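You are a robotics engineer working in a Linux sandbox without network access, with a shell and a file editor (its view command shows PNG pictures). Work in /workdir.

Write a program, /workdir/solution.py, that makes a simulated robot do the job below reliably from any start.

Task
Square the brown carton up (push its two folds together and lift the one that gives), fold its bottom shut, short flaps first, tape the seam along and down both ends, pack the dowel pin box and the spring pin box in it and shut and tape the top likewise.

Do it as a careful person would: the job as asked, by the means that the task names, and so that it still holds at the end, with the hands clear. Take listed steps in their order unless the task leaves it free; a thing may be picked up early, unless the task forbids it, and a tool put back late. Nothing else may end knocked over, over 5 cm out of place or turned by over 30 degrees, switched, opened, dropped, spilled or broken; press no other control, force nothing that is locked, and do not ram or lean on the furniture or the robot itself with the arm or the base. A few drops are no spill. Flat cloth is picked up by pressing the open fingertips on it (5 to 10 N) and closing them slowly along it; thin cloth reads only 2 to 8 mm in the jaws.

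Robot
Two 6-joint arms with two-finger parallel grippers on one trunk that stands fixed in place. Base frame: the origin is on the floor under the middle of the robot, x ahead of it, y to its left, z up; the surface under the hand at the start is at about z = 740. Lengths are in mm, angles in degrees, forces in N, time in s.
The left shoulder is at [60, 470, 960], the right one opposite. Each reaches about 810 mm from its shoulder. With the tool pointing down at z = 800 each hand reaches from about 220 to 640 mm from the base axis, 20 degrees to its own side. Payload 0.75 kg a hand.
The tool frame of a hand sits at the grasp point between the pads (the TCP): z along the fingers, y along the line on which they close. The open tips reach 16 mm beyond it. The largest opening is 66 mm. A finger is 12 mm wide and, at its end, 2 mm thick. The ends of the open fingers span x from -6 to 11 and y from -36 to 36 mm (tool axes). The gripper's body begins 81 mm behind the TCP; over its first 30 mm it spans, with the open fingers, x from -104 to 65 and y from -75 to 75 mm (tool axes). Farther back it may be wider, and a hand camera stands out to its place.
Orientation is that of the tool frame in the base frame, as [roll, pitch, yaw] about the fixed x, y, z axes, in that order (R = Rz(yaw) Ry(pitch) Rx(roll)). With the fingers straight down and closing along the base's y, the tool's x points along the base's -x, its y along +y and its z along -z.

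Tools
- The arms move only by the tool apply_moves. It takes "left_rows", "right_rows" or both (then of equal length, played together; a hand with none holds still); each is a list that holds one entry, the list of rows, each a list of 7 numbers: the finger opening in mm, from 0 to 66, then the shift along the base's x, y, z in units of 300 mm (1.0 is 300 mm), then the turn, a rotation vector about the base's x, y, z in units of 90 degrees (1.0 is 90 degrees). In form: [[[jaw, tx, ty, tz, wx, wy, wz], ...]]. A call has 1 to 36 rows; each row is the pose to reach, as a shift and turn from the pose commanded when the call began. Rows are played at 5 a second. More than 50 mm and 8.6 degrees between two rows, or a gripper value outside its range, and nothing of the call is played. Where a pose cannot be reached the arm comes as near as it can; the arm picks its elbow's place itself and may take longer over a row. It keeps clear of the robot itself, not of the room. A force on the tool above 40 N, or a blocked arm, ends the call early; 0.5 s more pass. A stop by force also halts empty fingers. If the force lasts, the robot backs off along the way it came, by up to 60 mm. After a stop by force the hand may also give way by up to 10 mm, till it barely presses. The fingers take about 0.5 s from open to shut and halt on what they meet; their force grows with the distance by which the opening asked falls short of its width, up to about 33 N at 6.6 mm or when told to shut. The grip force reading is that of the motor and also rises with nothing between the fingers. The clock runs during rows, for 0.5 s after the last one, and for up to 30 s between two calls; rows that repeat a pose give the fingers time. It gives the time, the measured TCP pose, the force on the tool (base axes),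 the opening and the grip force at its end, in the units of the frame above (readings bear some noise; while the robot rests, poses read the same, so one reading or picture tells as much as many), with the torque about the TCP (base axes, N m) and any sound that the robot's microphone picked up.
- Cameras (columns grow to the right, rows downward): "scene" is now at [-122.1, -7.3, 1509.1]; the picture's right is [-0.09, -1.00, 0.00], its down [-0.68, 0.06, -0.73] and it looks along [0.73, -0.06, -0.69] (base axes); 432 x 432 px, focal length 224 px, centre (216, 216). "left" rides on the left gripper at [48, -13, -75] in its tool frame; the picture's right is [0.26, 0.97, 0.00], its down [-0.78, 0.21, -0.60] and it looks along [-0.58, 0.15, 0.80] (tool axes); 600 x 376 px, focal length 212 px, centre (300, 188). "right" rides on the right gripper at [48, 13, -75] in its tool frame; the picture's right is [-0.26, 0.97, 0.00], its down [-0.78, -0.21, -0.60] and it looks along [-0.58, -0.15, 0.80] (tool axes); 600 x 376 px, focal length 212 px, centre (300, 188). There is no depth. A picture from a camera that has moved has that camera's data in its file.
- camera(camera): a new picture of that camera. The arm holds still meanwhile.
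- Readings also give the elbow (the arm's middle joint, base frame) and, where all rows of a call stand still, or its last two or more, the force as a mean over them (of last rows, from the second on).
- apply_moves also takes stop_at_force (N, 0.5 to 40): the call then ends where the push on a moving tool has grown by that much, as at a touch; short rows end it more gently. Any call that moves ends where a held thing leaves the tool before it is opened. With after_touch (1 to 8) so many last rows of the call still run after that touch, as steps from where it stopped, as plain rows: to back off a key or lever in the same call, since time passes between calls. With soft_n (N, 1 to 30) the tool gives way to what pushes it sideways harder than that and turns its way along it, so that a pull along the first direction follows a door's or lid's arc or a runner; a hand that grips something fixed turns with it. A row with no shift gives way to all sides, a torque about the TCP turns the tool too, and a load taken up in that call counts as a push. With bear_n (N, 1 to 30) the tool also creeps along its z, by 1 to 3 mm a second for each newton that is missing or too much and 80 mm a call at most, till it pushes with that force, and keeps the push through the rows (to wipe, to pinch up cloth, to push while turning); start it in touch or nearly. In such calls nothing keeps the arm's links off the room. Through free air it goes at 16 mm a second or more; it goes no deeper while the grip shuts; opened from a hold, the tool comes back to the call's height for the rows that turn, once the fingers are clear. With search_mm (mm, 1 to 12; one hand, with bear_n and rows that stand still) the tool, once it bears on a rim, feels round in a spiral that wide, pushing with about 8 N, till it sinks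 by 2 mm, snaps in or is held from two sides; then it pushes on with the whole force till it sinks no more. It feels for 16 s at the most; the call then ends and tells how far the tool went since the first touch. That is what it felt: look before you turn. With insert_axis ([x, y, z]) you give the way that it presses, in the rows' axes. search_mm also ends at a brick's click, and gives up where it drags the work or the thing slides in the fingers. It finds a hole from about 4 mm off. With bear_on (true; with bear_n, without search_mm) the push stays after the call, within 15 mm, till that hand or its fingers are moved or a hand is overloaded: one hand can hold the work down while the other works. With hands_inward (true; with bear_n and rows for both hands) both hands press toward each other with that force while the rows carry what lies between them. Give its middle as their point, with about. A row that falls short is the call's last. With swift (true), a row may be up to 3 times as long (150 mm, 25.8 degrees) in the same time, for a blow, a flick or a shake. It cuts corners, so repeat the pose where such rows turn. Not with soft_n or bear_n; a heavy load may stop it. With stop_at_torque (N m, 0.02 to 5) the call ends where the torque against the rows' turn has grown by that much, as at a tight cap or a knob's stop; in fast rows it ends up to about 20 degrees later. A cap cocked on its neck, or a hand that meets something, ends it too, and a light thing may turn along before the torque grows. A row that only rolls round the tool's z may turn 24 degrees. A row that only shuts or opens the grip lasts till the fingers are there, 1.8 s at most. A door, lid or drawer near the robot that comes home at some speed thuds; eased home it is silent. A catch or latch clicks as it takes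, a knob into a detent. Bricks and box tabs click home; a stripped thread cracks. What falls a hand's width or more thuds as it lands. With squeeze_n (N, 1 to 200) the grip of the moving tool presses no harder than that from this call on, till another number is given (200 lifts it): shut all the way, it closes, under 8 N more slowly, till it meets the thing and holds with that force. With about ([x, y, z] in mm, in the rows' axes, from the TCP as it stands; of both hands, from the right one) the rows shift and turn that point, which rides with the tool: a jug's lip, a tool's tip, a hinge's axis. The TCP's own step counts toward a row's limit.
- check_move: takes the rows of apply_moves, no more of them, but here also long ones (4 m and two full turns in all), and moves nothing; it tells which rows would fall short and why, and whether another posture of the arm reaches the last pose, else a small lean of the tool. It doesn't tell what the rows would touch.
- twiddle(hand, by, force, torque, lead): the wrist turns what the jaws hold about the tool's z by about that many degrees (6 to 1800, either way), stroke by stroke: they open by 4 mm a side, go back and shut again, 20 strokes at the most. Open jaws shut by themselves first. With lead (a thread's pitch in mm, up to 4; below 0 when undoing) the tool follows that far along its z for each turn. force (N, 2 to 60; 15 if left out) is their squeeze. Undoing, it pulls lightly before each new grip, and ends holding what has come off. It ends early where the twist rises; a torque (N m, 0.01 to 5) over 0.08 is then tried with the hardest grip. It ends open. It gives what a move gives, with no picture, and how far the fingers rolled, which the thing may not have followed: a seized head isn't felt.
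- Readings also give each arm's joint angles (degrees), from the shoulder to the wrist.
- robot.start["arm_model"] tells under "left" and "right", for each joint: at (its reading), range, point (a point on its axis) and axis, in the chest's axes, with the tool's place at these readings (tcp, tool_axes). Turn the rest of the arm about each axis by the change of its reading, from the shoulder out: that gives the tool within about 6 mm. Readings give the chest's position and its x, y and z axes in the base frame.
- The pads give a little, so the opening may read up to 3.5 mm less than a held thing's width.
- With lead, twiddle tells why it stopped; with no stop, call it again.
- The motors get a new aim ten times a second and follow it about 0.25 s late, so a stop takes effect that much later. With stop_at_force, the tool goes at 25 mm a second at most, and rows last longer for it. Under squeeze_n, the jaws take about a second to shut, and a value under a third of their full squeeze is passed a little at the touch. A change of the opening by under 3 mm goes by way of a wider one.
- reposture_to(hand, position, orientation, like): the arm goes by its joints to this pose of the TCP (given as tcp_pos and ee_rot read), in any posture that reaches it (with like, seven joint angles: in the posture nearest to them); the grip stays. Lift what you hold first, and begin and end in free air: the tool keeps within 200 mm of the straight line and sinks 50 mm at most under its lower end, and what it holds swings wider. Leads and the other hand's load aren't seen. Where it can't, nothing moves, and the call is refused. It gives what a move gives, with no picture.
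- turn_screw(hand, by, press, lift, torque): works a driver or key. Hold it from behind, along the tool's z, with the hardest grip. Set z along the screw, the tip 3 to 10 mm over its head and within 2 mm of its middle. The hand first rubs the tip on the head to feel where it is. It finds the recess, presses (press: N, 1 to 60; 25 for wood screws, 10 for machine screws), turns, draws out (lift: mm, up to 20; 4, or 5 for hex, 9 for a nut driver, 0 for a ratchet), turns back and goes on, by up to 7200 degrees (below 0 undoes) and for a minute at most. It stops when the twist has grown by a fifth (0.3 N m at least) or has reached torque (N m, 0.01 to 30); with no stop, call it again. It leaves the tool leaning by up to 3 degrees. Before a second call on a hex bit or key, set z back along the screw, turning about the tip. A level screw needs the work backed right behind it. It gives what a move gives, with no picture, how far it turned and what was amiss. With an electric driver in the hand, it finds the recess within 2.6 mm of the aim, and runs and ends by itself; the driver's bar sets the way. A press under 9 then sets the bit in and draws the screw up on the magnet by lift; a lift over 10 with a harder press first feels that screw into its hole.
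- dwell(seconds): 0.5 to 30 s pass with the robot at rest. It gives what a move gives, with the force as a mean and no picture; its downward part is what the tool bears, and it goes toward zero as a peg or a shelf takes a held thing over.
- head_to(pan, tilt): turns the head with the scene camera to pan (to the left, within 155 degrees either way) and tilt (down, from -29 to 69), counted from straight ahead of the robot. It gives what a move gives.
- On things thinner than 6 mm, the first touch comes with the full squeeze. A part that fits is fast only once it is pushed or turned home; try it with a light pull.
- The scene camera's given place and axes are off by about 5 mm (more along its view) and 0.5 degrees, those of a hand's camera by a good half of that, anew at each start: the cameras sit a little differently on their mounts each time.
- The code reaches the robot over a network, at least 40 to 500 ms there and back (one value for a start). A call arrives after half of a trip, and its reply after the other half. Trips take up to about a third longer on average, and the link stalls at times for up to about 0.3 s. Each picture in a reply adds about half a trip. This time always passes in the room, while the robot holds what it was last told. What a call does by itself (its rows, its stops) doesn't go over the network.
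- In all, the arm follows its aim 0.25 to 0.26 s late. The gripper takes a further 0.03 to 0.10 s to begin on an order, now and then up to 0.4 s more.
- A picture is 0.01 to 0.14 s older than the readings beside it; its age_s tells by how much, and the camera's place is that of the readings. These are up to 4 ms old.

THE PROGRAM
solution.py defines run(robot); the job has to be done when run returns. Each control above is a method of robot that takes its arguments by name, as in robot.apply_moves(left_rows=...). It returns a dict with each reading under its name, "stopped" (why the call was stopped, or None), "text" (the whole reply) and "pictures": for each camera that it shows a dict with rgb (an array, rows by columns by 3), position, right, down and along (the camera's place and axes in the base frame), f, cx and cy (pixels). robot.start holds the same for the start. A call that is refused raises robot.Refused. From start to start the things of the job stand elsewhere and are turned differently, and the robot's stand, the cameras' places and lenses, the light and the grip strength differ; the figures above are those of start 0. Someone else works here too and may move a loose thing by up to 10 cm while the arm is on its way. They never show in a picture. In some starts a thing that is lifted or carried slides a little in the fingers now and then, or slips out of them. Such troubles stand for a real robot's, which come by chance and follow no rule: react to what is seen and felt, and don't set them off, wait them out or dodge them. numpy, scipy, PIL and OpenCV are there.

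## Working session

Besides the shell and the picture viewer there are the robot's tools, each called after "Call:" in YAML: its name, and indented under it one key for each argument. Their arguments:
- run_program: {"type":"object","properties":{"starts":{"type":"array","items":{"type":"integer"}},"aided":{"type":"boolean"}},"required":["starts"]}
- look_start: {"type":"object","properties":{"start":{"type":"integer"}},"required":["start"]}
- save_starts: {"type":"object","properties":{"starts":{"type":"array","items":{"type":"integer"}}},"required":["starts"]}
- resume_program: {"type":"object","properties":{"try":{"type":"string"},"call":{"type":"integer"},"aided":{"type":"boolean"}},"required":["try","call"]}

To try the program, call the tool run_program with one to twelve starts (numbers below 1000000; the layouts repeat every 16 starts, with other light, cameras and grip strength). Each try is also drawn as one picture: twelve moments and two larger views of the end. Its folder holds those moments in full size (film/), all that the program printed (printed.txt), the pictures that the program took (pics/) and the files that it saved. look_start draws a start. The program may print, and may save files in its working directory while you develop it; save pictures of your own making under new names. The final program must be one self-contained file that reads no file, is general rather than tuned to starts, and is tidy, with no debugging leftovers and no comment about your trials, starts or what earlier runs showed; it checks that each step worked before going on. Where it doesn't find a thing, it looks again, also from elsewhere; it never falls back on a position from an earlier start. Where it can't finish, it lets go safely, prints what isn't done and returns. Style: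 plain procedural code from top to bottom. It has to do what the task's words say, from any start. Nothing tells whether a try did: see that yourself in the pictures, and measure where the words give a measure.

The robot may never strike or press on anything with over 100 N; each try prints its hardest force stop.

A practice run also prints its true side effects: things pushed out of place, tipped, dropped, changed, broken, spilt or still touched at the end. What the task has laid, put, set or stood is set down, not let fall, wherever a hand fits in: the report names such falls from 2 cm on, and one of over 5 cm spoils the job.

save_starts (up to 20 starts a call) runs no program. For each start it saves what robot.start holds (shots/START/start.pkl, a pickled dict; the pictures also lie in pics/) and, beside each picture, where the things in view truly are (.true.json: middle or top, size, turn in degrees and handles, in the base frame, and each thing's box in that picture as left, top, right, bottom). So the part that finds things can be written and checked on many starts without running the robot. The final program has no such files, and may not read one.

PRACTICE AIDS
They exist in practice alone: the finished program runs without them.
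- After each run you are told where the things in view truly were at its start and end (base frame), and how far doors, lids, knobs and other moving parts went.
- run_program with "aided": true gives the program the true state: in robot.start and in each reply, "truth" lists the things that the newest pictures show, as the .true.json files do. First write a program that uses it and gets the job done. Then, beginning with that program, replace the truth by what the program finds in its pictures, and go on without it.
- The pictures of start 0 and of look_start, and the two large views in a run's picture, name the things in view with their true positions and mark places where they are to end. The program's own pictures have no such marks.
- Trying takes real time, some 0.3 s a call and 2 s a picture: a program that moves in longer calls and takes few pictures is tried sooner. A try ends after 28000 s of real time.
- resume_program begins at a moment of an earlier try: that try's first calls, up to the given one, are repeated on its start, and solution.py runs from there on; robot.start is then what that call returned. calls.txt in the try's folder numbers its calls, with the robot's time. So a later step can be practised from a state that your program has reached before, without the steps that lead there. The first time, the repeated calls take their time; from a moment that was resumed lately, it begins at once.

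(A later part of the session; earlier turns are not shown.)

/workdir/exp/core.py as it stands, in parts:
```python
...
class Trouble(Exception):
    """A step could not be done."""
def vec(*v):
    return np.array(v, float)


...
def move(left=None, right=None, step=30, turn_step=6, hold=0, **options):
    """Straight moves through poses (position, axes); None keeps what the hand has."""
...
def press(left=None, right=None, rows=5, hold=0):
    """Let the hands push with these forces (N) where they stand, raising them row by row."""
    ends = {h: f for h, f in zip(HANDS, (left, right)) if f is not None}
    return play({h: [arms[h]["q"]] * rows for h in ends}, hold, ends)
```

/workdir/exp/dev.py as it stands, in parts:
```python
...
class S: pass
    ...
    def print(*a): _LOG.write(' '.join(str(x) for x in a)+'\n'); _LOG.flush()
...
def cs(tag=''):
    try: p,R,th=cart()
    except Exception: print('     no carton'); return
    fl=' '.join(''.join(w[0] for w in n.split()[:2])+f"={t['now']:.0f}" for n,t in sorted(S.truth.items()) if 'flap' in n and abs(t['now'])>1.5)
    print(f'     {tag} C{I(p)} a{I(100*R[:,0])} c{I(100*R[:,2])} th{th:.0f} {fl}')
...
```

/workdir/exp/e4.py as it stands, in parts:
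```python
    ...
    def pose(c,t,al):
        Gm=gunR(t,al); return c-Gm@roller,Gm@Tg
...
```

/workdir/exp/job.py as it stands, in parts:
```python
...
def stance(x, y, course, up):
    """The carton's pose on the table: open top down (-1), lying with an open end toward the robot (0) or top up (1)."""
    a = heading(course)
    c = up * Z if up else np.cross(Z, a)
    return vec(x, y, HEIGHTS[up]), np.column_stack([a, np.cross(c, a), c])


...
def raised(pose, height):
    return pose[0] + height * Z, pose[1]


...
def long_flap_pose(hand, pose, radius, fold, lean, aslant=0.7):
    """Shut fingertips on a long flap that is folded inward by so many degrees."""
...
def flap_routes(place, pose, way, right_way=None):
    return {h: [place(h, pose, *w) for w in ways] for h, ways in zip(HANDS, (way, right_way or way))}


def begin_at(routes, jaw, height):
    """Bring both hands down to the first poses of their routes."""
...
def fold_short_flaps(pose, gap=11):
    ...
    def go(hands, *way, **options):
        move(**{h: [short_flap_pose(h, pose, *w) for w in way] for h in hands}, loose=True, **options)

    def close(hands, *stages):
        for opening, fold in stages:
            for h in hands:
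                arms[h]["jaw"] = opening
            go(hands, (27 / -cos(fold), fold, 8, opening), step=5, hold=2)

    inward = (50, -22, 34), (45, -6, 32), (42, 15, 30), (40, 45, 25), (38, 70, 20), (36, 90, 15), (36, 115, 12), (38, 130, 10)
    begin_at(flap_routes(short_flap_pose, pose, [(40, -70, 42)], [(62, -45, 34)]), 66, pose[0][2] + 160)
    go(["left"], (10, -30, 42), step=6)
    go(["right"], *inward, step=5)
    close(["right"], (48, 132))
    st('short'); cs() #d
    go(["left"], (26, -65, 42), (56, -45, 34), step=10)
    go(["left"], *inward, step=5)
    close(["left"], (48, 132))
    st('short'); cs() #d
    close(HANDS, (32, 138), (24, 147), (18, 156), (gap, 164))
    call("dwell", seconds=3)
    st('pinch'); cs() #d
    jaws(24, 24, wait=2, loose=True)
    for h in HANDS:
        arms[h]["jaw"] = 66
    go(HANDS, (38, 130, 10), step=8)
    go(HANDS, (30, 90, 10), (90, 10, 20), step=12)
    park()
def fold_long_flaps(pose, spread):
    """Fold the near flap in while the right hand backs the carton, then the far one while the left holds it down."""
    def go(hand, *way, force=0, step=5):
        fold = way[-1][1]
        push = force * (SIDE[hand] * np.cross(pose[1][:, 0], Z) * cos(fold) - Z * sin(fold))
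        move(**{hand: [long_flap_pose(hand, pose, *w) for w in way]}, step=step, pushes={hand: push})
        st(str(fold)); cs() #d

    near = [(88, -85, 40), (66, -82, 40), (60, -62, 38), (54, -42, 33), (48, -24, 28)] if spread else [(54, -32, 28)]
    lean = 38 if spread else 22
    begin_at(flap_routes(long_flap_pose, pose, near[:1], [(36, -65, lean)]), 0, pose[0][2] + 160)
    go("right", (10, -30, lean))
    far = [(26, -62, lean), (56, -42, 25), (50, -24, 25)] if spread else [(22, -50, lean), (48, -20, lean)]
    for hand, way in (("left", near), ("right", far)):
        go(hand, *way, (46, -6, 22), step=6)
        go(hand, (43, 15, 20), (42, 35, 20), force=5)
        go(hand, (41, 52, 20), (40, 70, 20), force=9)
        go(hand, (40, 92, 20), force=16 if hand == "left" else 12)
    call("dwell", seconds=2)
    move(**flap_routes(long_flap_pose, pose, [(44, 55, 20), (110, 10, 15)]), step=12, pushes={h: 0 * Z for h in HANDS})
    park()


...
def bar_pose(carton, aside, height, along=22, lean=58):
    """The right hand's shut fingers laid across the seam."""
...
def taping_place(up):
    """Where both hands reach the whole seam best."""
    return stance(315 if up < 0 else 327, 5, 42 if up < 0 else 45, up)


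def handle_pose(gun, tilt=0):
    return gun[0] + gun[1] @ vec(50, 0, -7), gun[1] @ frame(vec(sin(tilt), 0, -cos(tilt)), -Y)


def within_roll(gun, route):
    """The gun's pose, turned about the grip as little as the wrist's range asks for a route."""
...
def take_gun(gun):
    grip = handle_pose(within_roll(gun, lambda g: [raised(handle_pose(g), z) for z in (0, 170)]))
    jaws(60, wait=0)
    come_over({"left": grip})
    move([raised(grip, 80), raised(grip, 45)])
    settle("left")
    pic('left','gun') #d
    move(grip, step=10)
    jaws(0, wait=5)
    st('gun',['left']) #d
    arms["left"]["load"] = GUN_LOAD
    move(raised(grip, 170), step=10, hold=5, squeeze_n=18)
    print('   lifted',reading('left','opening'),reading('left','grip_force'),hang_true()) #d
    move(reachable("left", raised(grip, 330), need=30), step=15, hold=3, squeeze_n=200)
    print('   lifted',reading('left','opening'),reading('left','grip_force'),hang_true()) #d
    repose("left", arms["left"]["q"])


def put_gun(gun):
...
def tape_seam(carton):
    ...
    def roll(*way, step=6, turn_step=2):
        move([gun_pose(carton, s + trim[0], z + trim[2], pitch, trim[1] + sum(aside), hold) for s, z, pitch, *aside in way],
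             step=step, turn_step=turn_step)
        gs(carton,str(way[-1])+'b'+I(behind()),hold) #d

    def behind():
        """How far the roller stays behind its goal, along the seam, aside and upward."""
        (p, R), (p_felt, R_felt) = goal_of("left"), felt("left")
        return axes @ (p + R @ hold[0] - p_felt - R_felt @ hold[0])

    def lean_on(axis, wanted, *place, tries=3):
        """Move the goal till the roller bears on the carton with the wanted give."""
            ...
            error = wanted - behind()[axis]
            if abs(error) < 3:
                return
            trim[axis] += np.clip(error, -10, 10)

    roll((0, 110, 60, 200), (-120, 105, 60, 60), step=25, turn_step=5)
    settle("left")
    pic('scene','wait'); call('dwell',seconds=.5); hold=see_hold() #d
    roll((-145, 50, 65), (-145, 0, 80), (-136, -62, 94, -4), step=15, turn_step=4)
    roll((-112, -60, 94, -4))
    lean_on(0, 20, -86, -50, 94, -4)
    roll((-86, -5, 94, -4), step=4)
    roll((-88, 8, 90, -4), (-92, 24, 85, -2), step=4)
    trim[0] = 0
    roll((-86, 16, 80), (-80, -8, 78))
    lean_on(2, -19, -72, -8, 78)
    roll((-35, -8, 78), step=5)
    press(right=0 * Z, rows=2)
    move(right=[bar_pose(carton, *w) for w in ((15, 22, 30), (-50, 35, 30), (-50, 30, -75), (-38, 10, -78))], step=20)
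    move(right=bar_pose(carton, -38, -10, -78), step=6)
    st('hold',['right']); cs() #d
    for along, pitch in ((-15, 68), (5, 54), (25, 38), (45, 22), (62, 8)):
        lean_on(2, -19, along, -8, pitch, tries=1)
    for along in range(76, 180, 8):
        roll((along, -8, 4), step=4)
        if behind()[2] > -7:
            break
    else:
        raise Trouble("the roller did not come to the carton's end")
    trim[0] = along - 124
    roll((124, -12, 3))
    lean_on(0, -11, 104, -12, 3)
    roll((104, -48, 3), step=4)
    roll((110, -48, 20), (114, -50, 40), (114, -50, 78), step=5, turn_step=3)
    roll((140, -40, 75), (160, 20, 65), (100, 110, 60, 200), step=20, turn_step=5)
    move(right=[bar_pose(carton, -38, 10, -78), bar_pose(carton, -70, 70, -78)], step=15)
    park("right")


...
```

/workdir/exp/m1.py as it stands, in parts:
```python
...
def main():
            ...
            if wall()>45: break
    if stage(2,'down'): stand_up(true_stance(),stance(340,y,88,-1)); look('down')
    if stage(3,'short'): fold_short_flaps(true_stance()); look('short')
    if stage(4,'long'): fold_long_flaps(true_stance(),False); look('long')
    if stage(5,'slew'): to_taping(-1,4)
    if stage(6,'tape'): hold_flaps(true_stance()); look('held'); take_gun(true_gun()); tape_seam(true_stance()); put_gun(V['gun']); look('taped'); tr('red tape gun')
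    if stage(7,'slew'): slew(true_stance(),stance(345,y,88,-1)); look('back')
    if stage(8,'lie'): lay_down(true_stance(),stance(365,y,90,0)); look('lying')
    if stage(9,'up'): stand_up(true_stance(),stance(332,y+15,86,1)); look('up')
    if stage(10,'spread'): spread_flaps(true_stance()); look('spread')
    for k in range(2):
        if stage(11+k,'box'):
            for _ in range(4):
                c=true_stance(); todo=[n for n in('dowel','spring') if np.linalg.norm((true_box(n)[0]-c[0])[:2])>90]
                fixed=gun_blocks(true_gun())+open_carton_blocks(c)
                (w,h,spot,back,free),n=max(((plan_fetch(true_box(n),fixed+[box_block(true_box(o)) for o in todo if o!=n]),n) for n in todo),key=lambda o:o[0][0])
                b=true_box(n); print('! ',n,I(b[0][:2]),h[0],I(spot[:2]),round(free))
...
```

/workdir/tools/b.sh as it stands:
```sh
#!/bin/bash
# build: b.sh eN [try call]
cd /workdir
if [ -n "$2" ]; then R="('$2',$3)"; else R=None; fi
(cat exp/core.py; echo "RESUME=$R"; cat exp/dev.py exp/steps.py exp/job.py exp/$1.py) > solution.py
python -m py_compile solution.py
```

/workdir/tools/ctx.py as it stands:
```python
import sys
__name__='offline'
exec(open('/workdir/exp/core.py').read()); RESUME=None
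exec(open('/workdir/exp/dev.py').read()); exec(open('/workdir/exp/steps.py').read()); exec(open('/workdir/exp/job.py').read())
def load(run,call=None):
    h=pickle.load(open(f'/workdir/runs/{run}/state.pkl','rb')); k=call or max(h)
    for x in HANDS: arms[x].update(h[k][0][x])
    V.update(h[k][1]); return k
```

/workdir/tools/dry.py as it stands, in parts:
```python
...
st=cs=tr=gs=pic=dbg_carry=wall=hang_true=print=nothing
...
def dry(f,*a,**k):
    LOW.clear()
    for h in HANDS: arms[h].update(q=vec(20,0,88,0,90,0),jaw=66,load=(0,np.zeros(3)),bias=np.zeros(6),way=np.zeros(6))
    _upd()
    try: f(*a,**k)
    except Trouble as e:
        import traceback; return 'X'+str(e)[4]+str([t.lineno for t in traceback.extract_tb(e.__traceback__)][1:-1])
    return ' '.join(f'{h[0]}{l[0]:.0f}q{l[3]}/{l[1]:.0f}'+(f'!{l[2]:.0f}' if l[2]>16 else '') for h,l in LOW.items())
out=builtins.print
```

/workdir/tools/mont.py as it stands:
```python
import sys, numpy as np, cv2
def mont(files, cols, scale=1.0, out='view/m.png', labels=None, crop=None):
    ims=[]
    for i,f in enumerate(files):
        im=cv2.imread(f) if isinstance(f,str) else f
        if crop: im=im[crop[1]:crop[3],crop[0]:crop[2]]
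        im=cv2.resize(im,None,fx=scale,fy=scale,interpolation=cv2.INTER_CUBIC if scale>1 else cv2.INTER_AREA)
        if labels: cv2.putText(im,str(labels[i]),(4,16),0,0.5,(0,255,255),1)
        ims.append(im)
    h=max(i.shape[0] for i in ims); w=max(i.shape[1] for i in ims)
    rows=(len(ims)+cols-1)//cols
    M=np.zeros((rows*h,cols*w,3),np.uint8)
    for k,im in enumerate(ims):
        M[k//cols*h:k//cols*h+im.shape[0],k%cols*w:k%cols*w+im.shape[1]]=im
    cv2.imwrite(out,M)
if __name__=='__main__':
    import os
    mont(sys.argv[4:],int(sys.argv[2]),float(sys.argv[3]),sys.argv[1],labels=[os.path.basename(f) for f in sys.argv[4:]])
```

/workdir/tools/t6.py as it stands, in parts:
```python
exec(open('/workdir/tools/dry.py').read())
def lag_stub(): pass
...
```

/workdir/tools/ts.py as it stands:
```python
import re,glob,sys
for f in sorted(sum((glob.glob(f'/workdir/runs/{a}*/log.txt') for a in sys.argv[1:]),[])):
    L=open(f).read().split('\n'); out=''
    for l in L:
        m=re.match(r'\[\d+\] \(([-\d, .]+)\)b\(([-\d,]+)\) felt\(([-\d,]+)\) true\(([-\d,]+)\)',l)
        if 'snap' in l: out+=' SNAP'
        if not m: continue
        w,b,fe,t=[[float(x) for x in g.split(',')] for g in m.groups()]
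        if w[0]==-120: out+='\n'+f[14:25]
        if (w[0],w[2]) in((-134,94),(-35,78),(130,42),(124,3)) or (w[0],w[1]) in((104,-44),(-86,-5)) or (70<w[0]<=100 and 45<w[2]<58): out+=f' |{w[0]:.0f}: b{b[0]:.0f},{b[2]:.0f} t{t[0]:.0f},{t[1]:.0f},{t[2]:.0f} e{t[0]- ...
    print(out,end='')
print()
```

```bash
cd /workdir && cat tools/s.sh; tools/s.sh 6; python tools/ts.py 083
```

```text
#!/bin/bash
# summaries of the last N runs
for d in $(ls -d /workdir/runs/*/ | tail -${1:-1}); do echo "## $(basename $d)"; grep -E '^== |@[a-z]|STOP|EXC|snap|thud|reach|taping place|^!' $d/log.txt | grep -v 'left the tool' | sed -E 's/ c\(-?[0-9],-?[0-9],-?100\)//; s/ th(8[7-9]|9[0-3])//; s/ (lb|rb|fb|bb|lt|rt|ft|bt)=(8[7-9]|9[0-9]|10[0-9])//g; s/ +/ /g; s/== ([0-9]+) [a-z]+ /|\1/; s/ @[a-z]+//; s/rip(, )?//g' | cut -c1-${2:-200} | tr '\n' ' ' | sed -E 's/ +/ /g'; echo; done
## 083_start1
|0@0 C(377,-110,747) a(0,100,0) c(100,0,0) th2 C(377,-110,747) a(0,100,0) c(100,0,0) th2 C(348,-187,746) a(1,100,0) c(100,-1,0) th2 |1@40 C(348,-185,746) a(2,100,0) c(100,-2,0) th2 C(349,-184,746) a(4,100,0) c(100,-4,0) th2 C(348,-119,814) a(6,100,0) c(100,-6,0) |2@126 C(328,-28,861) a(-4,100,0) |3@147 C(326,-28,861) a(-2,100,0) |4@171 C(331,-21,861) a(8,100,0) bb=50 fb=53 |5@192 C(316,2,861) a(74,68,0) bb=50 fb=53 |6@213 C(320,-3,861) a(74,67,0) bt=5 ft=-3 ~snap C(289,-1,861) a(54,84,0) |7@290 C(329,-45,861) a(2,100,0) |8@311 C(379,-44,813) a(-7,100,0) c(-100,-7,0) |9@338 C(330,-14,793) a(7,100,0) |10@359 C(337,-9,793) a(-2,100,0) bt=-63 ft=-21 lt=-20 rt=-24 |11@382 ! spring (625,-216) r (545,-210) 24 ! spring (540,-213) r (540,-213) 58 C(337,-9,793) a(-2,100,0) bt=-63 ft=-21 lt=-20 rt=-24 ! in ['(-116,-287)757.0', '(-33,2)764.0'] |12@418 ! dowel (626,-119) r (545,-170) 35 ! dowel (540,-174) r (540,-174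) 60 C(337,-16,792) a(-2,100,0) bt=-63 ft=-21 lt=-20 rt=-24 ! in ['(25,2)763.0', '(-35,3)764.0'] |13@453 C(338,-18,792) a(2,100,0) bt=-62 ft=-21 |14@478 C(333,-19,792) a(5,100,0) bt=46 ft=50 |15@498 C(320,13,792) a(77,64,0) bt=46 ft=50 |16@520 C(321,6,792) a(79,61,0) ~snap, ~snap, EXC tape_seam:roll((104, -48, 3), step=4) | roll:move([gun_pose(carton, s + trim[0], z + trim[2], pitch, trim | move:raise Trouble(f"the {h} hand cannot reach {then[h][0].round( <run_path>.Trouble: th 
## 083_start10
|0@0 C(398,-2,747) a(-19,98,0) c(98,19,0) th2 C(348,-117,747) a(-1,100,0) c(100,1,0) th2 |1@19 C(341,-58,814) a(-4,100,0) c(100,4,0) |2@55 C(338,-39,861) a(-9,100,0) th86 |3@75 C(345,-73,861) a(-8,100,0) lb=8 |4@98 [110] STOP stopped in row 5 (right hand): the force on the tool passed its limit at 40 N (the reading EXC move:return play({h: p[1:] for h, p in plan.items()}, hold, **opt | play:ok=_play(*a,**k); mark(); return ok | play:raise Trouble(reply["stopped"] or "a pose was out of reach") <run_path>.Trouble: 
## 083_start12
|0@0 C(381,158,747) a(-31,95,0) c(95,31,0) th2 C(348,-116,747) a(-2,100,0) c(100,2,0) th2 |1@19 C(350,-45,814) a(-3,100,0) c(100,3,0) |2@56 C(338,-54,861) a(3,100,0) |3@76 C(341,-52,861) a(-2,100,0) |4@100 C(340,-47,861) a(1,100,0) bb=50 bt=2 fb=53 |5@120 C(316,6,861) a(69,72,0) bb=50 fb=53 |6@141 C(315,7,861) a(69,72,0) bt=2 ft=2 ~snap [195] STOP stopped in row 10 (left hand): the force on the tool passed its limit at 40 N (the reading EXC move:return play({h: p[1:] for h, p in plan.items()}, hold, **opt | play:ok=_play(*a,**k); mark(); return ok | play:raise Trouble(reply["stopped"] or "a pose was out of reach") <run_path>.Trouble: 
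## 083_start15
|0@0 C(419,88,747) a(-56,83,0) c(83,56,0) th2 C(350,-120,747) a(-3,100,0) c(100,3,0) th2 |1@21 C(347,-55,814) a(-4,100,0) c(100,4,0) |2@58 C(338,-50,861) a(2,100,0) |3@78 C(337,-53,861) a(0,100,0) |4@102 C(335,-47,861) a(2,100,0) bb=50 fb=53 |5@124 C(316,2,861) a(70,72,0) bb=50 fb=53 |6@146 C(317,1,861) a(70,72,0) bt=3 EXC tape_seam:roll((-86, -5, 94, -4), step=4) | roll:move([gun_pose(carton, s + trim[0], z + trim[2], pitch, trim | move:raise Trouble(f"the {h} hand cannot reach {then[h][0].round( <run_path>.Trouble 
## 083_start3
|0@0 C(433,182,747) a(-49,87,0) c(87,49,0) th2 C(350,-114,747) a(-3,100,0) c(100,3,0) th2 |1@21 C(349,-52,814) a(-4,100,0) c(100,4,0) |2@59 C(336,-34,861) a(-1,100,0) |3@80 C(336,-41,861) a(-2,100,0) |4@104 C(337,-37,861) a(0,100,0) bb=50 fb=53 |5@125 C(321,-3,861) a(69,73,0) bb=50 fb=53 |6@147 C(323,-4,861) a(69,73,0) bt=4 ~snap C(296,-3,861) a(51,86,0) |7@225 C(329,-46,861) a(-1,100,0) |8@244 C(374,-43,813) a(-9,100,-1) c(-100,-9,0) |9@271 C(330,-17,792) a(7,100,0) |10@291 C(340,-24,792) a(1,100,0) bt=-57 ft=-20 lt=-20 rt=-18 |11@315 ! spring (549,-66) r (530,-150) 23 ! spring (527,-154) r (527,-154) 38 C(340,-24,792) a(1,100,0) bt=-57 ft=-20 lt=-20 rt=-18 ! in ['(249,-290)757.0', '(-33,-2)764.0'] |12@352 ! dowel (632,224) l (545,230) 87 ! dowel (540,234) l (540,234) 99 C(341,-24,792) a(1,100,0) bt=-57 ft=-20 lt=-20 rt=-18 ! in ['(23,1)763.0', '(-37,-3)764.0'] |13@390 C(341,-27,792) a(1,100,0) bt=-56 ft=-20 |14@413 C(335,-26,792) a(5,100,0) bt=49 ft=50 |15@433 C(328,5,792) a(71,71,0) bt=49 ft=50 |16@455 C(328,5,792) a(71,71,0) ~snap, ~snap, ~snap C(328,5,792) a(71,71,0) |17@527 
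## 083_start9
|0@0 C(411,31,747) a(22,98,0) c(98,-22,0) th2 C(348,-115,747) a(0,100,0) c(100,0,0) th2 |1@21 C(344,-53,814) a(-3,100,0) c(100,3,0) |2@58 C(335,-54,861) a(2,100,0) |3@78 C(335,-52,861) a(7,100,0) lb=110 rb=110 |4@103 C(333,-45,861) a(10,100,0) bb=51 fb=53 |5@124 C(317,2,861) a(71,71,0) bb=50 fb=53 |6@146 C(322,-3,861) a(71,70,0) bt=4 ft=-2 ~snap C(314,-1,861) a(68,74,0) bt=2 |7@227 C(337,-46,861) a(1,100,0) |8@248 C(368,-44,813) a(-4,100,0) c(-100,-4,0) |9@275 C(334,-41,792) a(4,100,0) |10@296 C(349,-36,792) a(-7,100,0) bt=-62 ft=-20 lt=-18 rt=-25 |11@319 ! spring (597,-150) r (545,-170) 31 ! spring (542,-173) r (542,-173) 50 C(349,-36,792) a(-7,100,0) bt=-62 ft=-20 lt=-18 rt=-25 ! in ['(114,-315)757.0', '(-33,-1)764.0'] |12@357 ! dowel (655,101) l (545,170) 30 ! dowel (537,172) l (537,172) 53 C(349,-36,792) a(-7,100,0) bt=-62 ft=-20 lt=-18 rt=-25 ! in ['(28,0)764.0', '(-34,-1)764.0'] |13@395 C(351,-37,792) a(-5,100,0) bt=-62 ft=-20 |14@420 C(346,-32,792) a(-2,100,0) bt=46 ft=-38 |15@442 C(327,5,792) a(72,69,0) bt=46 ft=-38 |16@465 C(329,2,792) a(71,70,0) ft=-123 ~snap C(295,3,792) a(52,86,0) bt=46 ft=-75 |17@545 

083_start1/ |-86: b20,3 t-116,1,-10 e-5,-2 |-35: b9,-21 t-44,-4,12 e0,-1 |124: b1,0 t118,6,-14 e-5,15 SNAP
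083_start1/ SNAP SNAP |-86: b19,5 t-117,5,-10 e-8,0 |-35: b8,-18 t-44,1,12 e-1,2 |124: b0,-3 t119,7,-10 e-5,17
083_start12 |-86: b20,6 t-118,8,-21 e-12,-10 |-35: b46,-12 t-122,17,-19 e-41,7 SNAP
083_start15
083_start3/ |-86: b20,5 t-117,6,-18 e-11,-8 |-35: b7,-18 t-38,6,12 e4,-4 |124: b1,-1 t122,11,-20 e7,5 SNAP
083_start3/ SNAP |-86: b19,3 t-116,13,-14 e-11,-6 |-35: b10,-21 t-46,3,12 e-1,-1 |124: b2,-2 t117,-2,-15 e3,11 SNAP SNAP
083_start9/ |-86: b20,6 t-116,1,-8 e-10,3 |-35: b9,-19 t-45,0,11 e-1,0 |124: b-3,-2 t116,7,-15 e-11,6 SNAP
083_start9/ |-86: b19,5 t-116,-5,-6 e-8,4 |-35: b10,-19 t-47,-2,11 e-2,4 SNAP |124: b-2,1 t116,14,-19 e-10,9
```

```bash
cd /workdir && for r in 083_start1 083_start3; do echo "#### $r"; awk '/== 16/,/== 17/' runs/$r/log.txt | grep -v 'lifted\|gun:\|fork\|^     ' | cut -c1-150 | sed 's/ gz(.*//' ; done
```

```text
#### 083_start1
== 16 tape @520
[531] bar: R (328,30,842) d(-8,1,-14) F(1,6,10)
[547] (-120, 105, 60, 60)b(-1,2,-3) felt(-119,58,108) true(-103,64,97) al64
   hold (136,38,135)(-1,-1,4)
[551] (-136, -62, 94, -4)b(-8,7,-9) felt(-128,-11,-53) true(-118,-10,-48) al97
   ~rip
[552] (-112, -60, 94, -4)b(12,0,-6) felt(-124,-4,-54) true(-116,-5,-49) al94
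   ~snap, rip
[553] (-86, -50, 94, -4)b(23,-7,4) felt(-109,3,-54) true(-117,2,-53) al88
   ~snap, rip
[554] (-86, -50, 94, -4)b(20,-6,2) felt(-109,2,-52) true(-116,1,-51) al88
   ~rip, rip
[555] (-86, -5, 94, -4)b(19,-7,5) felt(-109,3,-10) true(-117,5,-10) al88
[556] (-92, 24, 85, -2)b(-1,-3,5) felt(-95,1,19) true(-93,4,20) al85
   ~rip
[557] (-80, -8, 78)b(6,5,-18) felt(-86,-5,10) true(-85,2,12) al77
   ~rip
[558] (-72, -8, 78)b(9,4,-18) felt(-81,-4,10) true(-79,2,12) al77
   ~rip
[559] (-35, -8, 78)b(8,6,-18) felt(-43,-6,10) true(-44,1,12) al76
[562] hold: R (290,-83,846) d(-1,0,0) F(0,-1,3)
   ~rip
[563] (-15, -8, 68)b(6,4,-18) felt(-21,-4,10) true(-25,4,12) al66
[564] (5, -8, 54)b(9,4,-13) felt(-4,-4,5) true(-16,3,12) al50
   ~rip, rip
[565] (25, -8, 38)b(7,3,-12) felt(18,-3,-3) true(5,3,12) al33
   ~rip
[566] (45, -8, 22)b(5,4,-14) felt(40,-4,-8) true(31,1,11) al17
   ~rip, rip
[567] (62, -8, 8)b(3,3,-17) felt(59,-3,-9) true(54,5,11) al2
[568] (76, -8, 4)b(2,3,-17) felt(74,-3,-10) true(69,5,11) al-1
   ~rip
[569] (84, -8, 4)b(3,3,-17) felt(81,-3,-10) true(77,5,12) al-2
[570] (92, -8, 4)b(2,3,-17) felt(90,-3,-10) true(84,5,12) al-2
   ~rip
[571] (100, -8, 4)b(2,3,-17) felt(98,-3,-10) true(94,6,12) al-2
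[572] (108, -8, 4)b(3,2,-17) felt(105,-2,-9) true(100,6,12) al-2
[573] (116, -8, 4)b(-2,2,-8) felt(118,-2,-18) true(113,7,1) al0
[574] (124, -8, 4)b(1,1,-2) felt(123,-1,-24) true(118,5,-8) al2
[575] (124, -12, 3)b(0,1,-3) felt(124,-1,-27) true(119,7,-10) al1
   ~rip
[576] (104, -12, 3)b(-10,1,0) felt(114,-1,-30) true(116,12,-17) al2
EXC tape_seam:roll((104, -48, 3), step=4) | roll:move([gun_pose(carton, s + trim[0], z + trim[2], pitch, trim | move:raise Trouble(f"the {h} hand cann
#### 083_start3
== 16 tape @455
[466] bar: R (335,25,847) d(-7,2,-9) F(-5,-1,12)
[482] (-120, 105, 60, 60)b(-2,2,-2) felt(-118,58,107) true(-120,63,106) al59
   hold (136,18,134)(1,-2,-1)
[486] (-136, -62, 94, -4)b(-4,6,-6) felt(-132,-10,-56) true(-119,-2,-57) al96
[487] (-112, -60, 94, -4)b(10,0,-2) felt(-122,-4,-58) true(-117,10,-62) al93
   ~rip
[488] (-86, -50, 94, -4)b(19,-5,4) felt(-105,1,-54) true(-117,9,-61) al86
   ~snap, rip, rip
[489] (-86, -5, 94, -4)b(19,-6,3) felt(-105,2,-8) true(-116,13,-14) al86
[490] (-92, 24, 85, -2)b(0,0,3) felt(-92,-2,21) true(-93,5,16) al84
   ~rip
[491] (-80, -8, 78)b(7,7,-22) felt(-87,-7,14) true(-89,3,11) al76
[492] (-72, -8, 78)b(10,7,-21) felt(-82,-7,13) true(-83,4,12) al75
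   ~rip, rip
[493] (-35, -8, 78)b(10,7,-21) felt(-45,-7,13) true(-46,3,12) al75
[496] hold: R (308,-86,847) d(-1,0,1) F(-4,-6,8)
   ~rip
[497] (-15, -8, 68)b(10,7,-18) felt(-25,-7,10) true(-26,-1,11) al65
   ~rip
[498] (5, -8, 54)b(12,4,-14) felt(-7,-4,6) true(-13,-1,13) al49
   ~rip
[499] (25, -8, 38)b(7,3,-12) felt(18,-3,-1) true(13,-5,12) al33
   ~rip, rip
[500] (45, -8, 22)b(6,2,-15) felt(39,-2,-6) true(37,-9,13) al17
   ~rip
[501] (62, -8, 8)b(5,2,-17) felt(57,-2,-8) true(59,-9,11) al3
   ~rip
[502] (76, -8, 4)b(2,1,-17) felt(74,-1,-8) true(76,-4,11) al-1
[503] (84, -8, 4)b(3,1,-16) felt(81,-1,-8) true(83,-5,12) al-1
   ~rip
[504] (92, -8, 4)b(3,1,-16) felt(89,-1,-8) true(91,-4,12) al-1
[505] (100, -8, 4)b(3,0,-16) felt(97,0,-9) true(99,-3,12) al-1
[506] (108, -8, 4)b(-1,1,-9) felt(109,-1,-16) true(111,-5,5) al-0
[507] (116, -8, 4)b(1,-1,-2) felt(115,1,-22) true(117,-3,-11) al4
[508] (124, -12, 3)b(2,-1,-2) felt(114,1,-26) true(117,-2,-15) al2
   ~rip
[509] (104, -12, 3)b(-15,5,-3) felt(111,-5,-26) true(116,-3,-20) al4
[510] (104, -12, 3)b(-11,3,-2) felt(111,-3,-26) true(116,0,-20) al5
   ~rip, snap, rip
[511] (104, -48, 3)b(-11,3,-4) felt(111,-3,-61) true(116,-1,-57) al5
   ~rip
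[513] (114, -50, 78)b(-18,14,-18) felt(128,-14,-49) true(151,-2,-50) al84
   ~snap
[514] (100, 110, 60, 200)b(2,0,-1) felt(94,200,94) true(99,194,92) al63
== 17 end @527
```

```bash
cd /workdir && for r in 083_start12 083_start15; do echo "#### $r"; awk '/== 6/,/== 7/' runs/$r/log.txt | grep -v 'gun:\|fork\|^     ' | cut -c1-150 | head -24 ; done; grep -h ' hold (' runs/08[0-3]*/log.txt | awk '{print $2}' | tr '\n' ' '
```

```text
#### 083_start12
== 6 tape @141
[156] bar: R (328,25,930) d(-2,1,8) F(6,4,24)
   lifted 21.8 16.6 (141,36,132)(-3,-2,1)
   lifted 21.7 27.5 (152,26,129)(-2,0,-1)
[173] (-120, 105, 60, 60)b(-2,1,-2) felt(-118,59,107) true(-118,70,103) al59 gz(-1,-1)
   hold (139,23,129)(1,-1,-1)
[178] (-136, -62, 94, -4)b(1,-1,3) felt(-137,-3,-65) true(-124,-1,-71) al95 gz(0,1)
[179] (-112, -60, 94, -4)b(12,-5,6) felt(-124,1,-66) true(-116,3,-73) al93 gz(0,1)
[180] (-86, -50, 94, -4)b(22,-8,8) felt(-108,4,-58) true(-117,10,-68) al86 gz(-4,2)
   ~rip
[181] (-86, -5, 94, -4)b(20,-7,6) felt(-106,3,-11) true(-118,8,-21) al86 gz(-3,2)
   ~rip
[182] (-92, 24, 85, -2)b(6,-3,5) felt(-98,1,19) true(-109,2,12) al80 gz(0,1)
   ~rip
[183] (-80, -8, 78)b(19,-5,-7) felt(-99,5,-1) true(-116,7,-4) al70 gz(-2,1)
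[184] (-72, -8, 78)b(26,-7,-1) felt(-98,7,-7) true(-116,9,-8) al68 gz(-3,2)
[185] (-72, -8, 78)b(25,-6,-1) felt(-97,6,-17) true(-119,10,-17) al67 gz(-4,3)
[186] (-72, -8, 78)b(27,-4,-4) felt(-99,4,-24) true(-119,10,-24) al67 gz(-4,3)
[187] (-35, -8, 78)b(46,-4,-12) felt(-81,4,-26) true(-122,17,-19) al60 gz(-11,9)
[190] hold: R (296,-85,912) d(-1,0,-1) F(2,0,4)
   ~snap
[191] (-15, -8, 68)b(1,-1,4) felt(-16,1,-42) true(-121,-2,-45) al66 gz(-4,3)
[192] (5, -8, 54)b(3,-1,3) felt(2,1,-51) true(-135,-10,-49) al52 gz(-2,2)
[193] (25, -8, 38)b(4,-2,0) felt(21,2,-58) true(-154,-19,-46) al35 gz(-2,1)
#### 083_start15
== 6 tape @146
[157] bar: R (325,22,924) d(-5,3,2) F(2,3,20)
   lifted 24.2 15.6 (118,55,182)(-6,-9,4)
   lifted 21.8 27.7 (103,35,195)(-4,-15,-2)
[173] (-120, 105, 60, 60)b(-1,-1,0) felt(-119,61,105) true(-125,-10,87) al60 gz(-10,-13)
   hold (92,23,198)(-1,-16,-1)
[177] (-136, -62, 94, -4)b(-1,-2,2) felt(-135,-2,-64) true(-126,2,-64) al95 gz(0,1)
[178] (-112, -60, 94, -4)b(10,-3,5) felt(-122,-1,-65) true(-115,1,-66) al94 gz(3,1)
[179] (-86, -50, 94, -4)b(17,-6,7) felt(-103,2,-57) true(-117,4,-61) al88 gz(4,1)
EXC tape_seam:roll((-86, -5, 94, -4), step=4) | roll:move([gun_pose(carton, s + trim[0], z + trim[2], pitch, trim | move:raise Trouble(f"the {h} hand 
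(138,22,131)(0,-1,-2) (132,8,136)(2,-4,-1) (134,10,135)(2,-3,-1) (136,37,138)(-2,-2,2) (130,48,139)(-1,-3,8) (133,47,139)(-2,-2,7) (138,35,135)(-2,-2,2) (141,35,135)(-2,-1,2) (138,40,132)(-1,-1,4) (140,45,133)(-4,0,2) (143,44,133)(-2,0,3) (138,22,131)(0,-1,-2) (135,22,131)(1,-2,-2) (133,22,135)(-1,-3,-1) (135,17,130)(1,-2,-1) (139,39,131)(-1,0,3) (136,38,135)(-1,-1,4) (139,23,129)(1,-1,-1) (92,23,198)(-1,-16,-1) (138,15,127)(1,-1,-2) (136,18,134)(1,-2,-1) (133,46,136)(-2,-2,7) (132,46,139)(-1,-2,8) 
```

```bash
cd /workdir && awk '/== 3/,/== 4/' runs/083_start10/log.txt | cut -c1-190;  awk '/== 14/,/== 15/' runs/083_start9/log.txt | cut -c1-170
```

```text
== 3 short @75
[83] short: L (335,102,908) d(1,-1,1) F(-4,4,2) R (356,-134,898) d(1,1,5) F(-7,-8,2)
      C(340,-43,863) a(-7,100,2) c(0,2,-100) th87 ft=2 rb=128
[86] short: L (346,66,902) d(8,7,9) F(-8,24,8) o44.9 R (361,-140,895) d(6,-5,2) F(-1,-9,5) o49.9
      C(348,-65,861) a(-4,100,0) c(0,0,-100) th93 bt=2 lb=20 rb=120
   [89] STOP stopped in row 3 (right hand): the held thing left the tool; the commanded pose is now the
   [90] STOP stopped in row 3 (right hand): the held thing left the tool; the commanded pose is now the
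[91] pinch: L (343,66,906) d(5,2,9) F(-5,5,-1) R (358,-147,896) d(3,-8,0) F(3,2,1)
      C(344,-53,863) a(-3,100,-1) c(2,-1,-100) th95 lb=12 rb=164
     @short C(345,-73,861) a(-8,100,0) c(0,0,-100) th90 lb=8 rb=96
== 4 long @98
== 14 long @420
[428] -30: L (183,-38,862) d(0,1,-1) F(-1,0,3) R (440,-44,866) d(5,-1,1) F(18,10,2)
      C(349,-37,792) a(-4,100,0) c(0,0,100) th88 bt=-62 fb=90 ft=-68 lb=90 lt=97 rb=90 rt=94
[429] -6: L (265,-35,899) d(-4,-2,-4) F(-3,1,-5) R (439,-45,866) d(4,-2,2) F(16,7,3)
      C(349,-37,792) a(-4,100,0) c(0,0,100) th88 bt=2 fb=90 ft=-67 lb=90 lt=97 rb=90 rt=94
[430] 35: L (299,-32,890) d(0,-1,-3) F(-9,12,3) R (439,-45,867) d(3,-2,2) F(15,7,1)
      C(349,-37,792) a(-4,100,0) c(0,0,100) th88 bt=46 fb=90 ft=-67 lb=90 lt=97 rb=90 rt=94
[431] 70: L (312,-31,870) d(-1,-1,-2) F(-4,0,8) R (438,-45,867) d(3,-2,2) F(12,6,2)
      C(349,-37,792) a(-3,100,0) c(0,0,100) th88 bt=76 fb=90 ft=-67 lb=90 lt=97 rb=90 rt=94
[432] 92: L (313,-31,860) d(-2,0,3) F(-1,-3,27) R (438,-45,867) d(3,-2,2) F(11,5,3)
      C(349,-37,792) a(-3,100,0) c(0,0,100) th88 bt=90 fb=90 ft=-66 lb=90 lt=97 rb=90 rt=94
[433] -6: L (313,-31,860) d(-2,0,3) F(-1,-3,24) R (432,-43,890) d(-2,-1,-13) F(18,13,-2)
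      C(349,-37,792) a(-3,100,0) c(0,0,100) th88 bt=90 fb=90 ft=-40 lb=90 lt=97 rb=90 rt=94
[434] 35: L (313,-31,860) d(-2,0,3) F(-1,-3,24) R (396,-43,876) d(-8,0,-17) F(16,11,-3)
      C(349,-37,792) a(-3,100,0) c(0,0,100) th88 bt=90 fb=90 ft=-38 lb=90 lt=97 rb=90 rt=94
[435] 70: L (313,-31,860) d(-2,0,3) F(0,-3,22) R (381,-48,847) d(-10,-4,-24) F(10,7,-1)
      C(349,-37,792) a(-3,100,0) c(0,0,100) th88 bt=90 fb=90 ft=-38 lb=90 lt=97 rb=90 rt=94
[436] 92: L (313,-31,860) d(-2,0,3) F(-1,-3,21) R (381,-48,834) d(-7,-4,-22) F(3,2,5)
      C(349,-37,792) a(-3,100,0) c(0,0,100) th88 bt=91 fb=90 ft=-38 lb=90 lt=97 rb=90 rt=97
     @long C(346,-32,792) a(-2,100,0) c(0,0,100) th88 bt=46 fb=90 ft=-38 lb=90 lt=97 rb=90 rt=94
== 15 slew @442
```

```bash
cd /workdir && cat tools/g.py; python - <<'E'
import pickle,numpy as np
for r,a,b in(('083_start1',551,557),('083_start3',486,491),('083_start3',507,512),('083_start12',178,182)):
    R=pickle.load(open(f'runs/{r}/reads.pkl','rb'))
    for k in range(a,b):
        x=R[k]; print(r[4:],k,x['time_s'],x['left_opening'],x['left_grip_force'],x['left_force'],x['left_wrist_torque'],x.get('heard'))
E
```

```text
# g.py RUN from to : taping details
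exec(open('/workdir/tools/ctx.py').read())
import glob
d=sorted(glob.glob(f'/workdir/runs/{sys.argv[1]}*'))[-1]; D=pickle.load(open(d+'/reads.pkl','rb')); Hs=pickle.load(open(d+'/state.pkl','rb'))
t=None
for k in range(int(sys.argv[2]),int(sys.argv[3])+1):
    r=D.get(k)
    if not r or 'left_tcp_pos' not in r: continue
    state['reading']=r; S.truth=r['truth']; arms['left'].update(Hs[k][0]['left']); arms['right'].update(Hs[k][0]['right'])
    c,C=true_pose(); a=C[:,0]
    if t is None: t=unit(a*[1,1,0]); A=np.array([t,np.cross(Z,t),Z]); c0=c
    ro,G=gun_true(); p,R=felt('left')
    print(k,'F',I(A@reading('left','force')),'lag',I(A@lag('left')),'ro',I(A@(ro-c0)-TOP*Z),'C',I(A@(c-c0)),f"{bearing(A@a):.0f}/{np.degrees(a[2]):.0f}/{np.degrees(C[2,1]):.0f}",'hang',hang_true(),'o',r['left_opening'],'RF',I(A@reading('right','force')),I(A@lag('right')),r.get('heard',''))
start1 551 1161.1 21.7 32.9 [1.9, 15.4, -0.8] [-0.08, -0.22, -0.23] None
start1 552 1163.2 21.7 32.2 [-0.2, -21.3, -0.8] [-0.32, 0.14, 0.18] rip
start1 553 1165.4 22.6 32.6 [-2.0, -22.4, -4.7] [-0.49, 0.54, 0.3] snap, rip
start1 554 1166.5 22.6 33.0 [-5.2, 12.9, -5.9] [-0.73, 0.76, 0.01] snap, rip
start1 555 1169.8 22.6 33.2 [-2.8, -3.7, -12.6] [-0.85, 0.41, 0.0] rip, rip
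start1 556 1173.0 21.7 32.6 [4.5, -16.2, -2.0] [0.24, -0.19, 0.09] None
start3 486 883.4 21.8 28.9 [0.9, 18.9, -2.8] [-0.14, -0.09, -0.23] None
start3 487 885.1 21.9 29.0 [0.7, -23.0, -3.7] [-0.25, 0.16, 0.23] None
start3 488 886.9 22.5 28.6 [-1.0, -23.1, -5.0] [-0.42, 0.4, 0.23] rip
start3 489 889.9 22.5 29.0 [-3.5, -3.8, -11.7] [-0.84, 0.31, -0.04] snap, rip, rip
start3 490 892.8 22.1 28.0 [4.7, -20.0, 1.0] [0.37, -0.16, 0.12] None
start3 507 928.0 22.0 28.5 [-14.7, 0.9, 1.8] [0.3, -0.33, 0.36] None
start3 508 929.0 21.9 28.5 [-15.1, 2.2, 3.2] [0.52, -0.3, 0.14] None
start3 509 930.5 22.0 28.9 [20.8, 6.5, -13.3] [0.15, -0.35, -0.31] rip
start3 510 931.3 21.9 28.0 [-10.0, 5.2, 2.1] [0.43, -0.47, 0.38] None
start3 511 933.7 21.9 28.4 [-9.3, 5.9, 3.2] [0.63, -0.31, 0.11] rip, snap, rip
start12 178 336.7 21.7 28.5 [-0.7, 22.0, -9.5] [-0.24, -0.02, -0.16] None
start12 179 338.4 21.8 27.4 [-1.3, -24.9, -0.9] [-0.14, 0.2, 0.17] None
start12 180 340.4 23.2 27.6 [-2.0, -26.1, -1.1] [-0.38, 0.48, 0.27] None
start12 181 343.5 23.2 27.9 [-6.4, 17.1, -13.5] [-0.95, 0.36, -0.11] rip
```

```bash
cd /workdir && ls runs/083_start3/*end* runs/083_start9/*end*; python tools/mont.py view/a.png 2 1 runs/083_start3/*_end_*.png runs/083_start9/*_end_*.png
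```

```text
runs/083_start3/30_end_left.png
runs/083_start3/31_end_right.png
runs/083_start9/30_end_left.png
runs/083_start9/31_end_right.png
```

View /workdir/view/a.png

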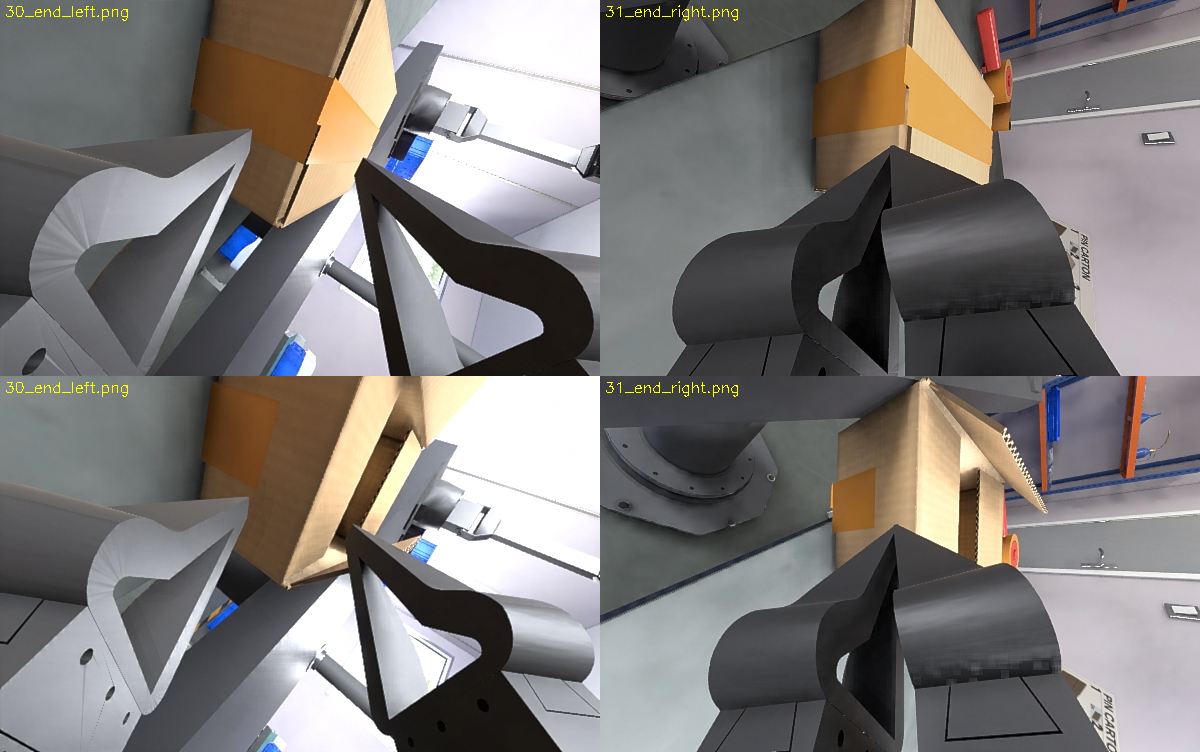

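```bash
cd /workdir && python - <<'E'
s=open('exp/job.py').read()
def rep(a,b,n=1):
    global s
    assert s.count(a)>=1,a
    s=s.replace(a,b)
rep('''    close(["right"], (48, 132))''','''    close(["right"], (48, 130), (36, 134))''')
rep('''    close(["left"], (48, 132))''','''    close(["left"], (48, 130), (36, 134))''')
rep('''(32, 138), (24, 147)''','''(30, 140), (24, 147)''')
rep('''    begin_at(flap_routes(long_flap_pose, pose, near[:1], [(36, -65, lean)]), 0, pose[0][2] + 160)
    go("right", (10, -30, lean))''','''    begin_at(flap_routes(long_flap_pose, pose, near[:1], [(60, -78, 20) if spread else (36, -65, lean)]), 0, pose[0][2] + 160)
    go("right", (30, -70, lean), (10, -30, lean))''')
rep('''    return stance(315 if up < 0 else 327, 5, 42 if up < 0 else 45, up)''','''    return stance(315, 8, 43, up) if up < 0 else stance(325, 10, 48, up)''')
rep('''    grip = handle_pose(within_roll(gun, lambda g: [raised(handle_pose(g), z) for z in (0, 170)]))''','''    grip = handle_pose(within_roll(gun, lambda g: [raised(handle_pose(g, 20), z) for z in (0, 130)]), 20)''')
rep('''    move(raised(grip, 170), step=10, hold=5, squeeze_n=18)''','''    move(raised(grip, 130), step=10, hold=5, squeeze_n=18)''')
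old=s[s.index('    roll((-145, 50, 65)'):s.index('    for along, pitch in ((-15, 68)')]
new='''    roll((-148, 50, 65), (-148, 0, 80), (-140, -56, 94, -4), step=15, turn_step=4)
    roll((-112, -54, 94, -4))
    lean_on(0, 21, -86, -46, 94, -4)
    for height in range(-2, 48, 8):
        roll((-86, height, 94, -4), step=4)
        if behind()[0] < 10:
            break
    else:
        raise Trouble("the roller did not come over the carton's edge")
    roll((-82, 8, 86, -2), (-76, -8, 78))
    lean_on(2, -19, -70, -8, 78)
    trim[0] = 0
    roll((-35, -8, 78), step=5)
    press(right=0 * Z, rows=2)
    move(right=[bar_pose(carton, *w) for w in ((15, 22, 30), (-50, 35, 30), (-50, 30, -75), (-38, 10, -76))], step=20)
    move(right=bar_pose(carton, -38, -4, -76), step=6)
    press(right=-16 * Z)
    st('hold',['right']); cs() #d
'''
s=s.replace(old,new)
rep('''    lean_on(0, -11, 104, -12, 3)
    roll((104, -48, 3), step=4)
    roll((110, -48, 20), (114, -50, 40), (114, -50, 78), step=5, turn_step=3)''','''    lean_on(0, -15, 100, -12, 3)
    roll((100, -42, 3), step=4)
    roll((110, -42, 20), (114, -44, 40), (114, -44, 78), step=5, turn_step=3)''')
rep('''    move(right=[bar_pose(carton, -38, 10, -78), bar_pose(carton, -70, 70, -78)], step=15)''','''    press(right=0 * Z, rows=2)
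    move(right=[bar_pose(carton, -38, 15, -76), bar_pose(carton, -70, 70, -76)], step=15)''')
open('exp/job.py','w').write(s)
m=open('exp/m1.py').read()
m=m.replace("stance(332,y+15,86,1)","stance(326,y+15,87,1)")
open('exp/m1.py','w').write(m)
E
cat > tools/t7.py <<'E'
exec(open('/workdir/tools/dry.py').read())
for x,y,c in((329,-31,84),(329,-31,90),(329,-31,102),(350,-45,90),(320,-15,85),(320,-60,98),(310,-30,88)):
    s=stance(x,y,c,1); out(x,y,c,dry(fold_long_flaps,s,True))
for p in((455,159),(322,119),(317,420),(372,319),(337,316),(360,420)):
    g=vec(*p,769),np.eye(3); out(p,dry(take_gun,g),dry(lambda:(take_gun(g),put_gun(g))))
E
python tools/t7.py && tools/b.sh m1
```

```text
329 -31 84 l34q4/88 r15q1/54
329 -31 90 l34q4/88 r14q1/44
329 -31 102 l34q1/87 r14q1/40
350 -45 90 l34q4/85 r14q1/37
320 -15 85 l34q4/88 r15q1/53
320 -60 98 l33q1/82 r15q1/41
310 -30 88 l34q4/88 r15q1/54
(455, 159) l24q1/51 l24q1/51
(322, 119) l33q1/68 l33q1/68
(317, 420) l17q5/88 l13q5/88!49
(372, 319) l23q5/88 l17q5/88!17
(337, 316) l27q5/88 l20q5/88!24
(360, 420) l8q5/88 l6q5/88!25
```

```bash
cd /workdir && python - <<'E'
s=open('exp/job.py').read()
def rep(a,b,n=1):
    global s
    assert s.count(a)>=1,a
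    s=s.replace(a,b)
rep('''    begin_at(flap_routes(long_flap_pose, pose, near[:1], [(60, -78, 20) if spread else (36, -65, lean)]), 0, pose[0][2] + 160)
    go("right", (30, -70, lean), (10, -30, lean))''','''    beside = pose[0] - 135 * spread * pose[1][:, 0], pose[1]
    begin_at({"left": [long_flap_pose("left", pose, *near[0])], "right": [long_flap_pose("right", beside, 36, -70, lean)]},
             0, pose[0][2] + 160)
    go("right", (36, -70, lean), step=15)
    go("right", (10, -30, lean))''')
open('exp/job.py','w').write(s)
E
python tools/t7.py | head -7 && tools/b.sh m1
```

```text
329 -31 84 l34q4/88 r14q1/52
329 -31 90 l34q4/88 r14q1/52
329 -31 102 l34q1/87 r14q1/43
350 -45 90 l34q4/85 r14q1/48
320 -15 85 l34q4/88 r15q1/53
320 -60 98 l33q1/82 r15q1/51
310 -30 88 l34q4/88 r14q1/52
```

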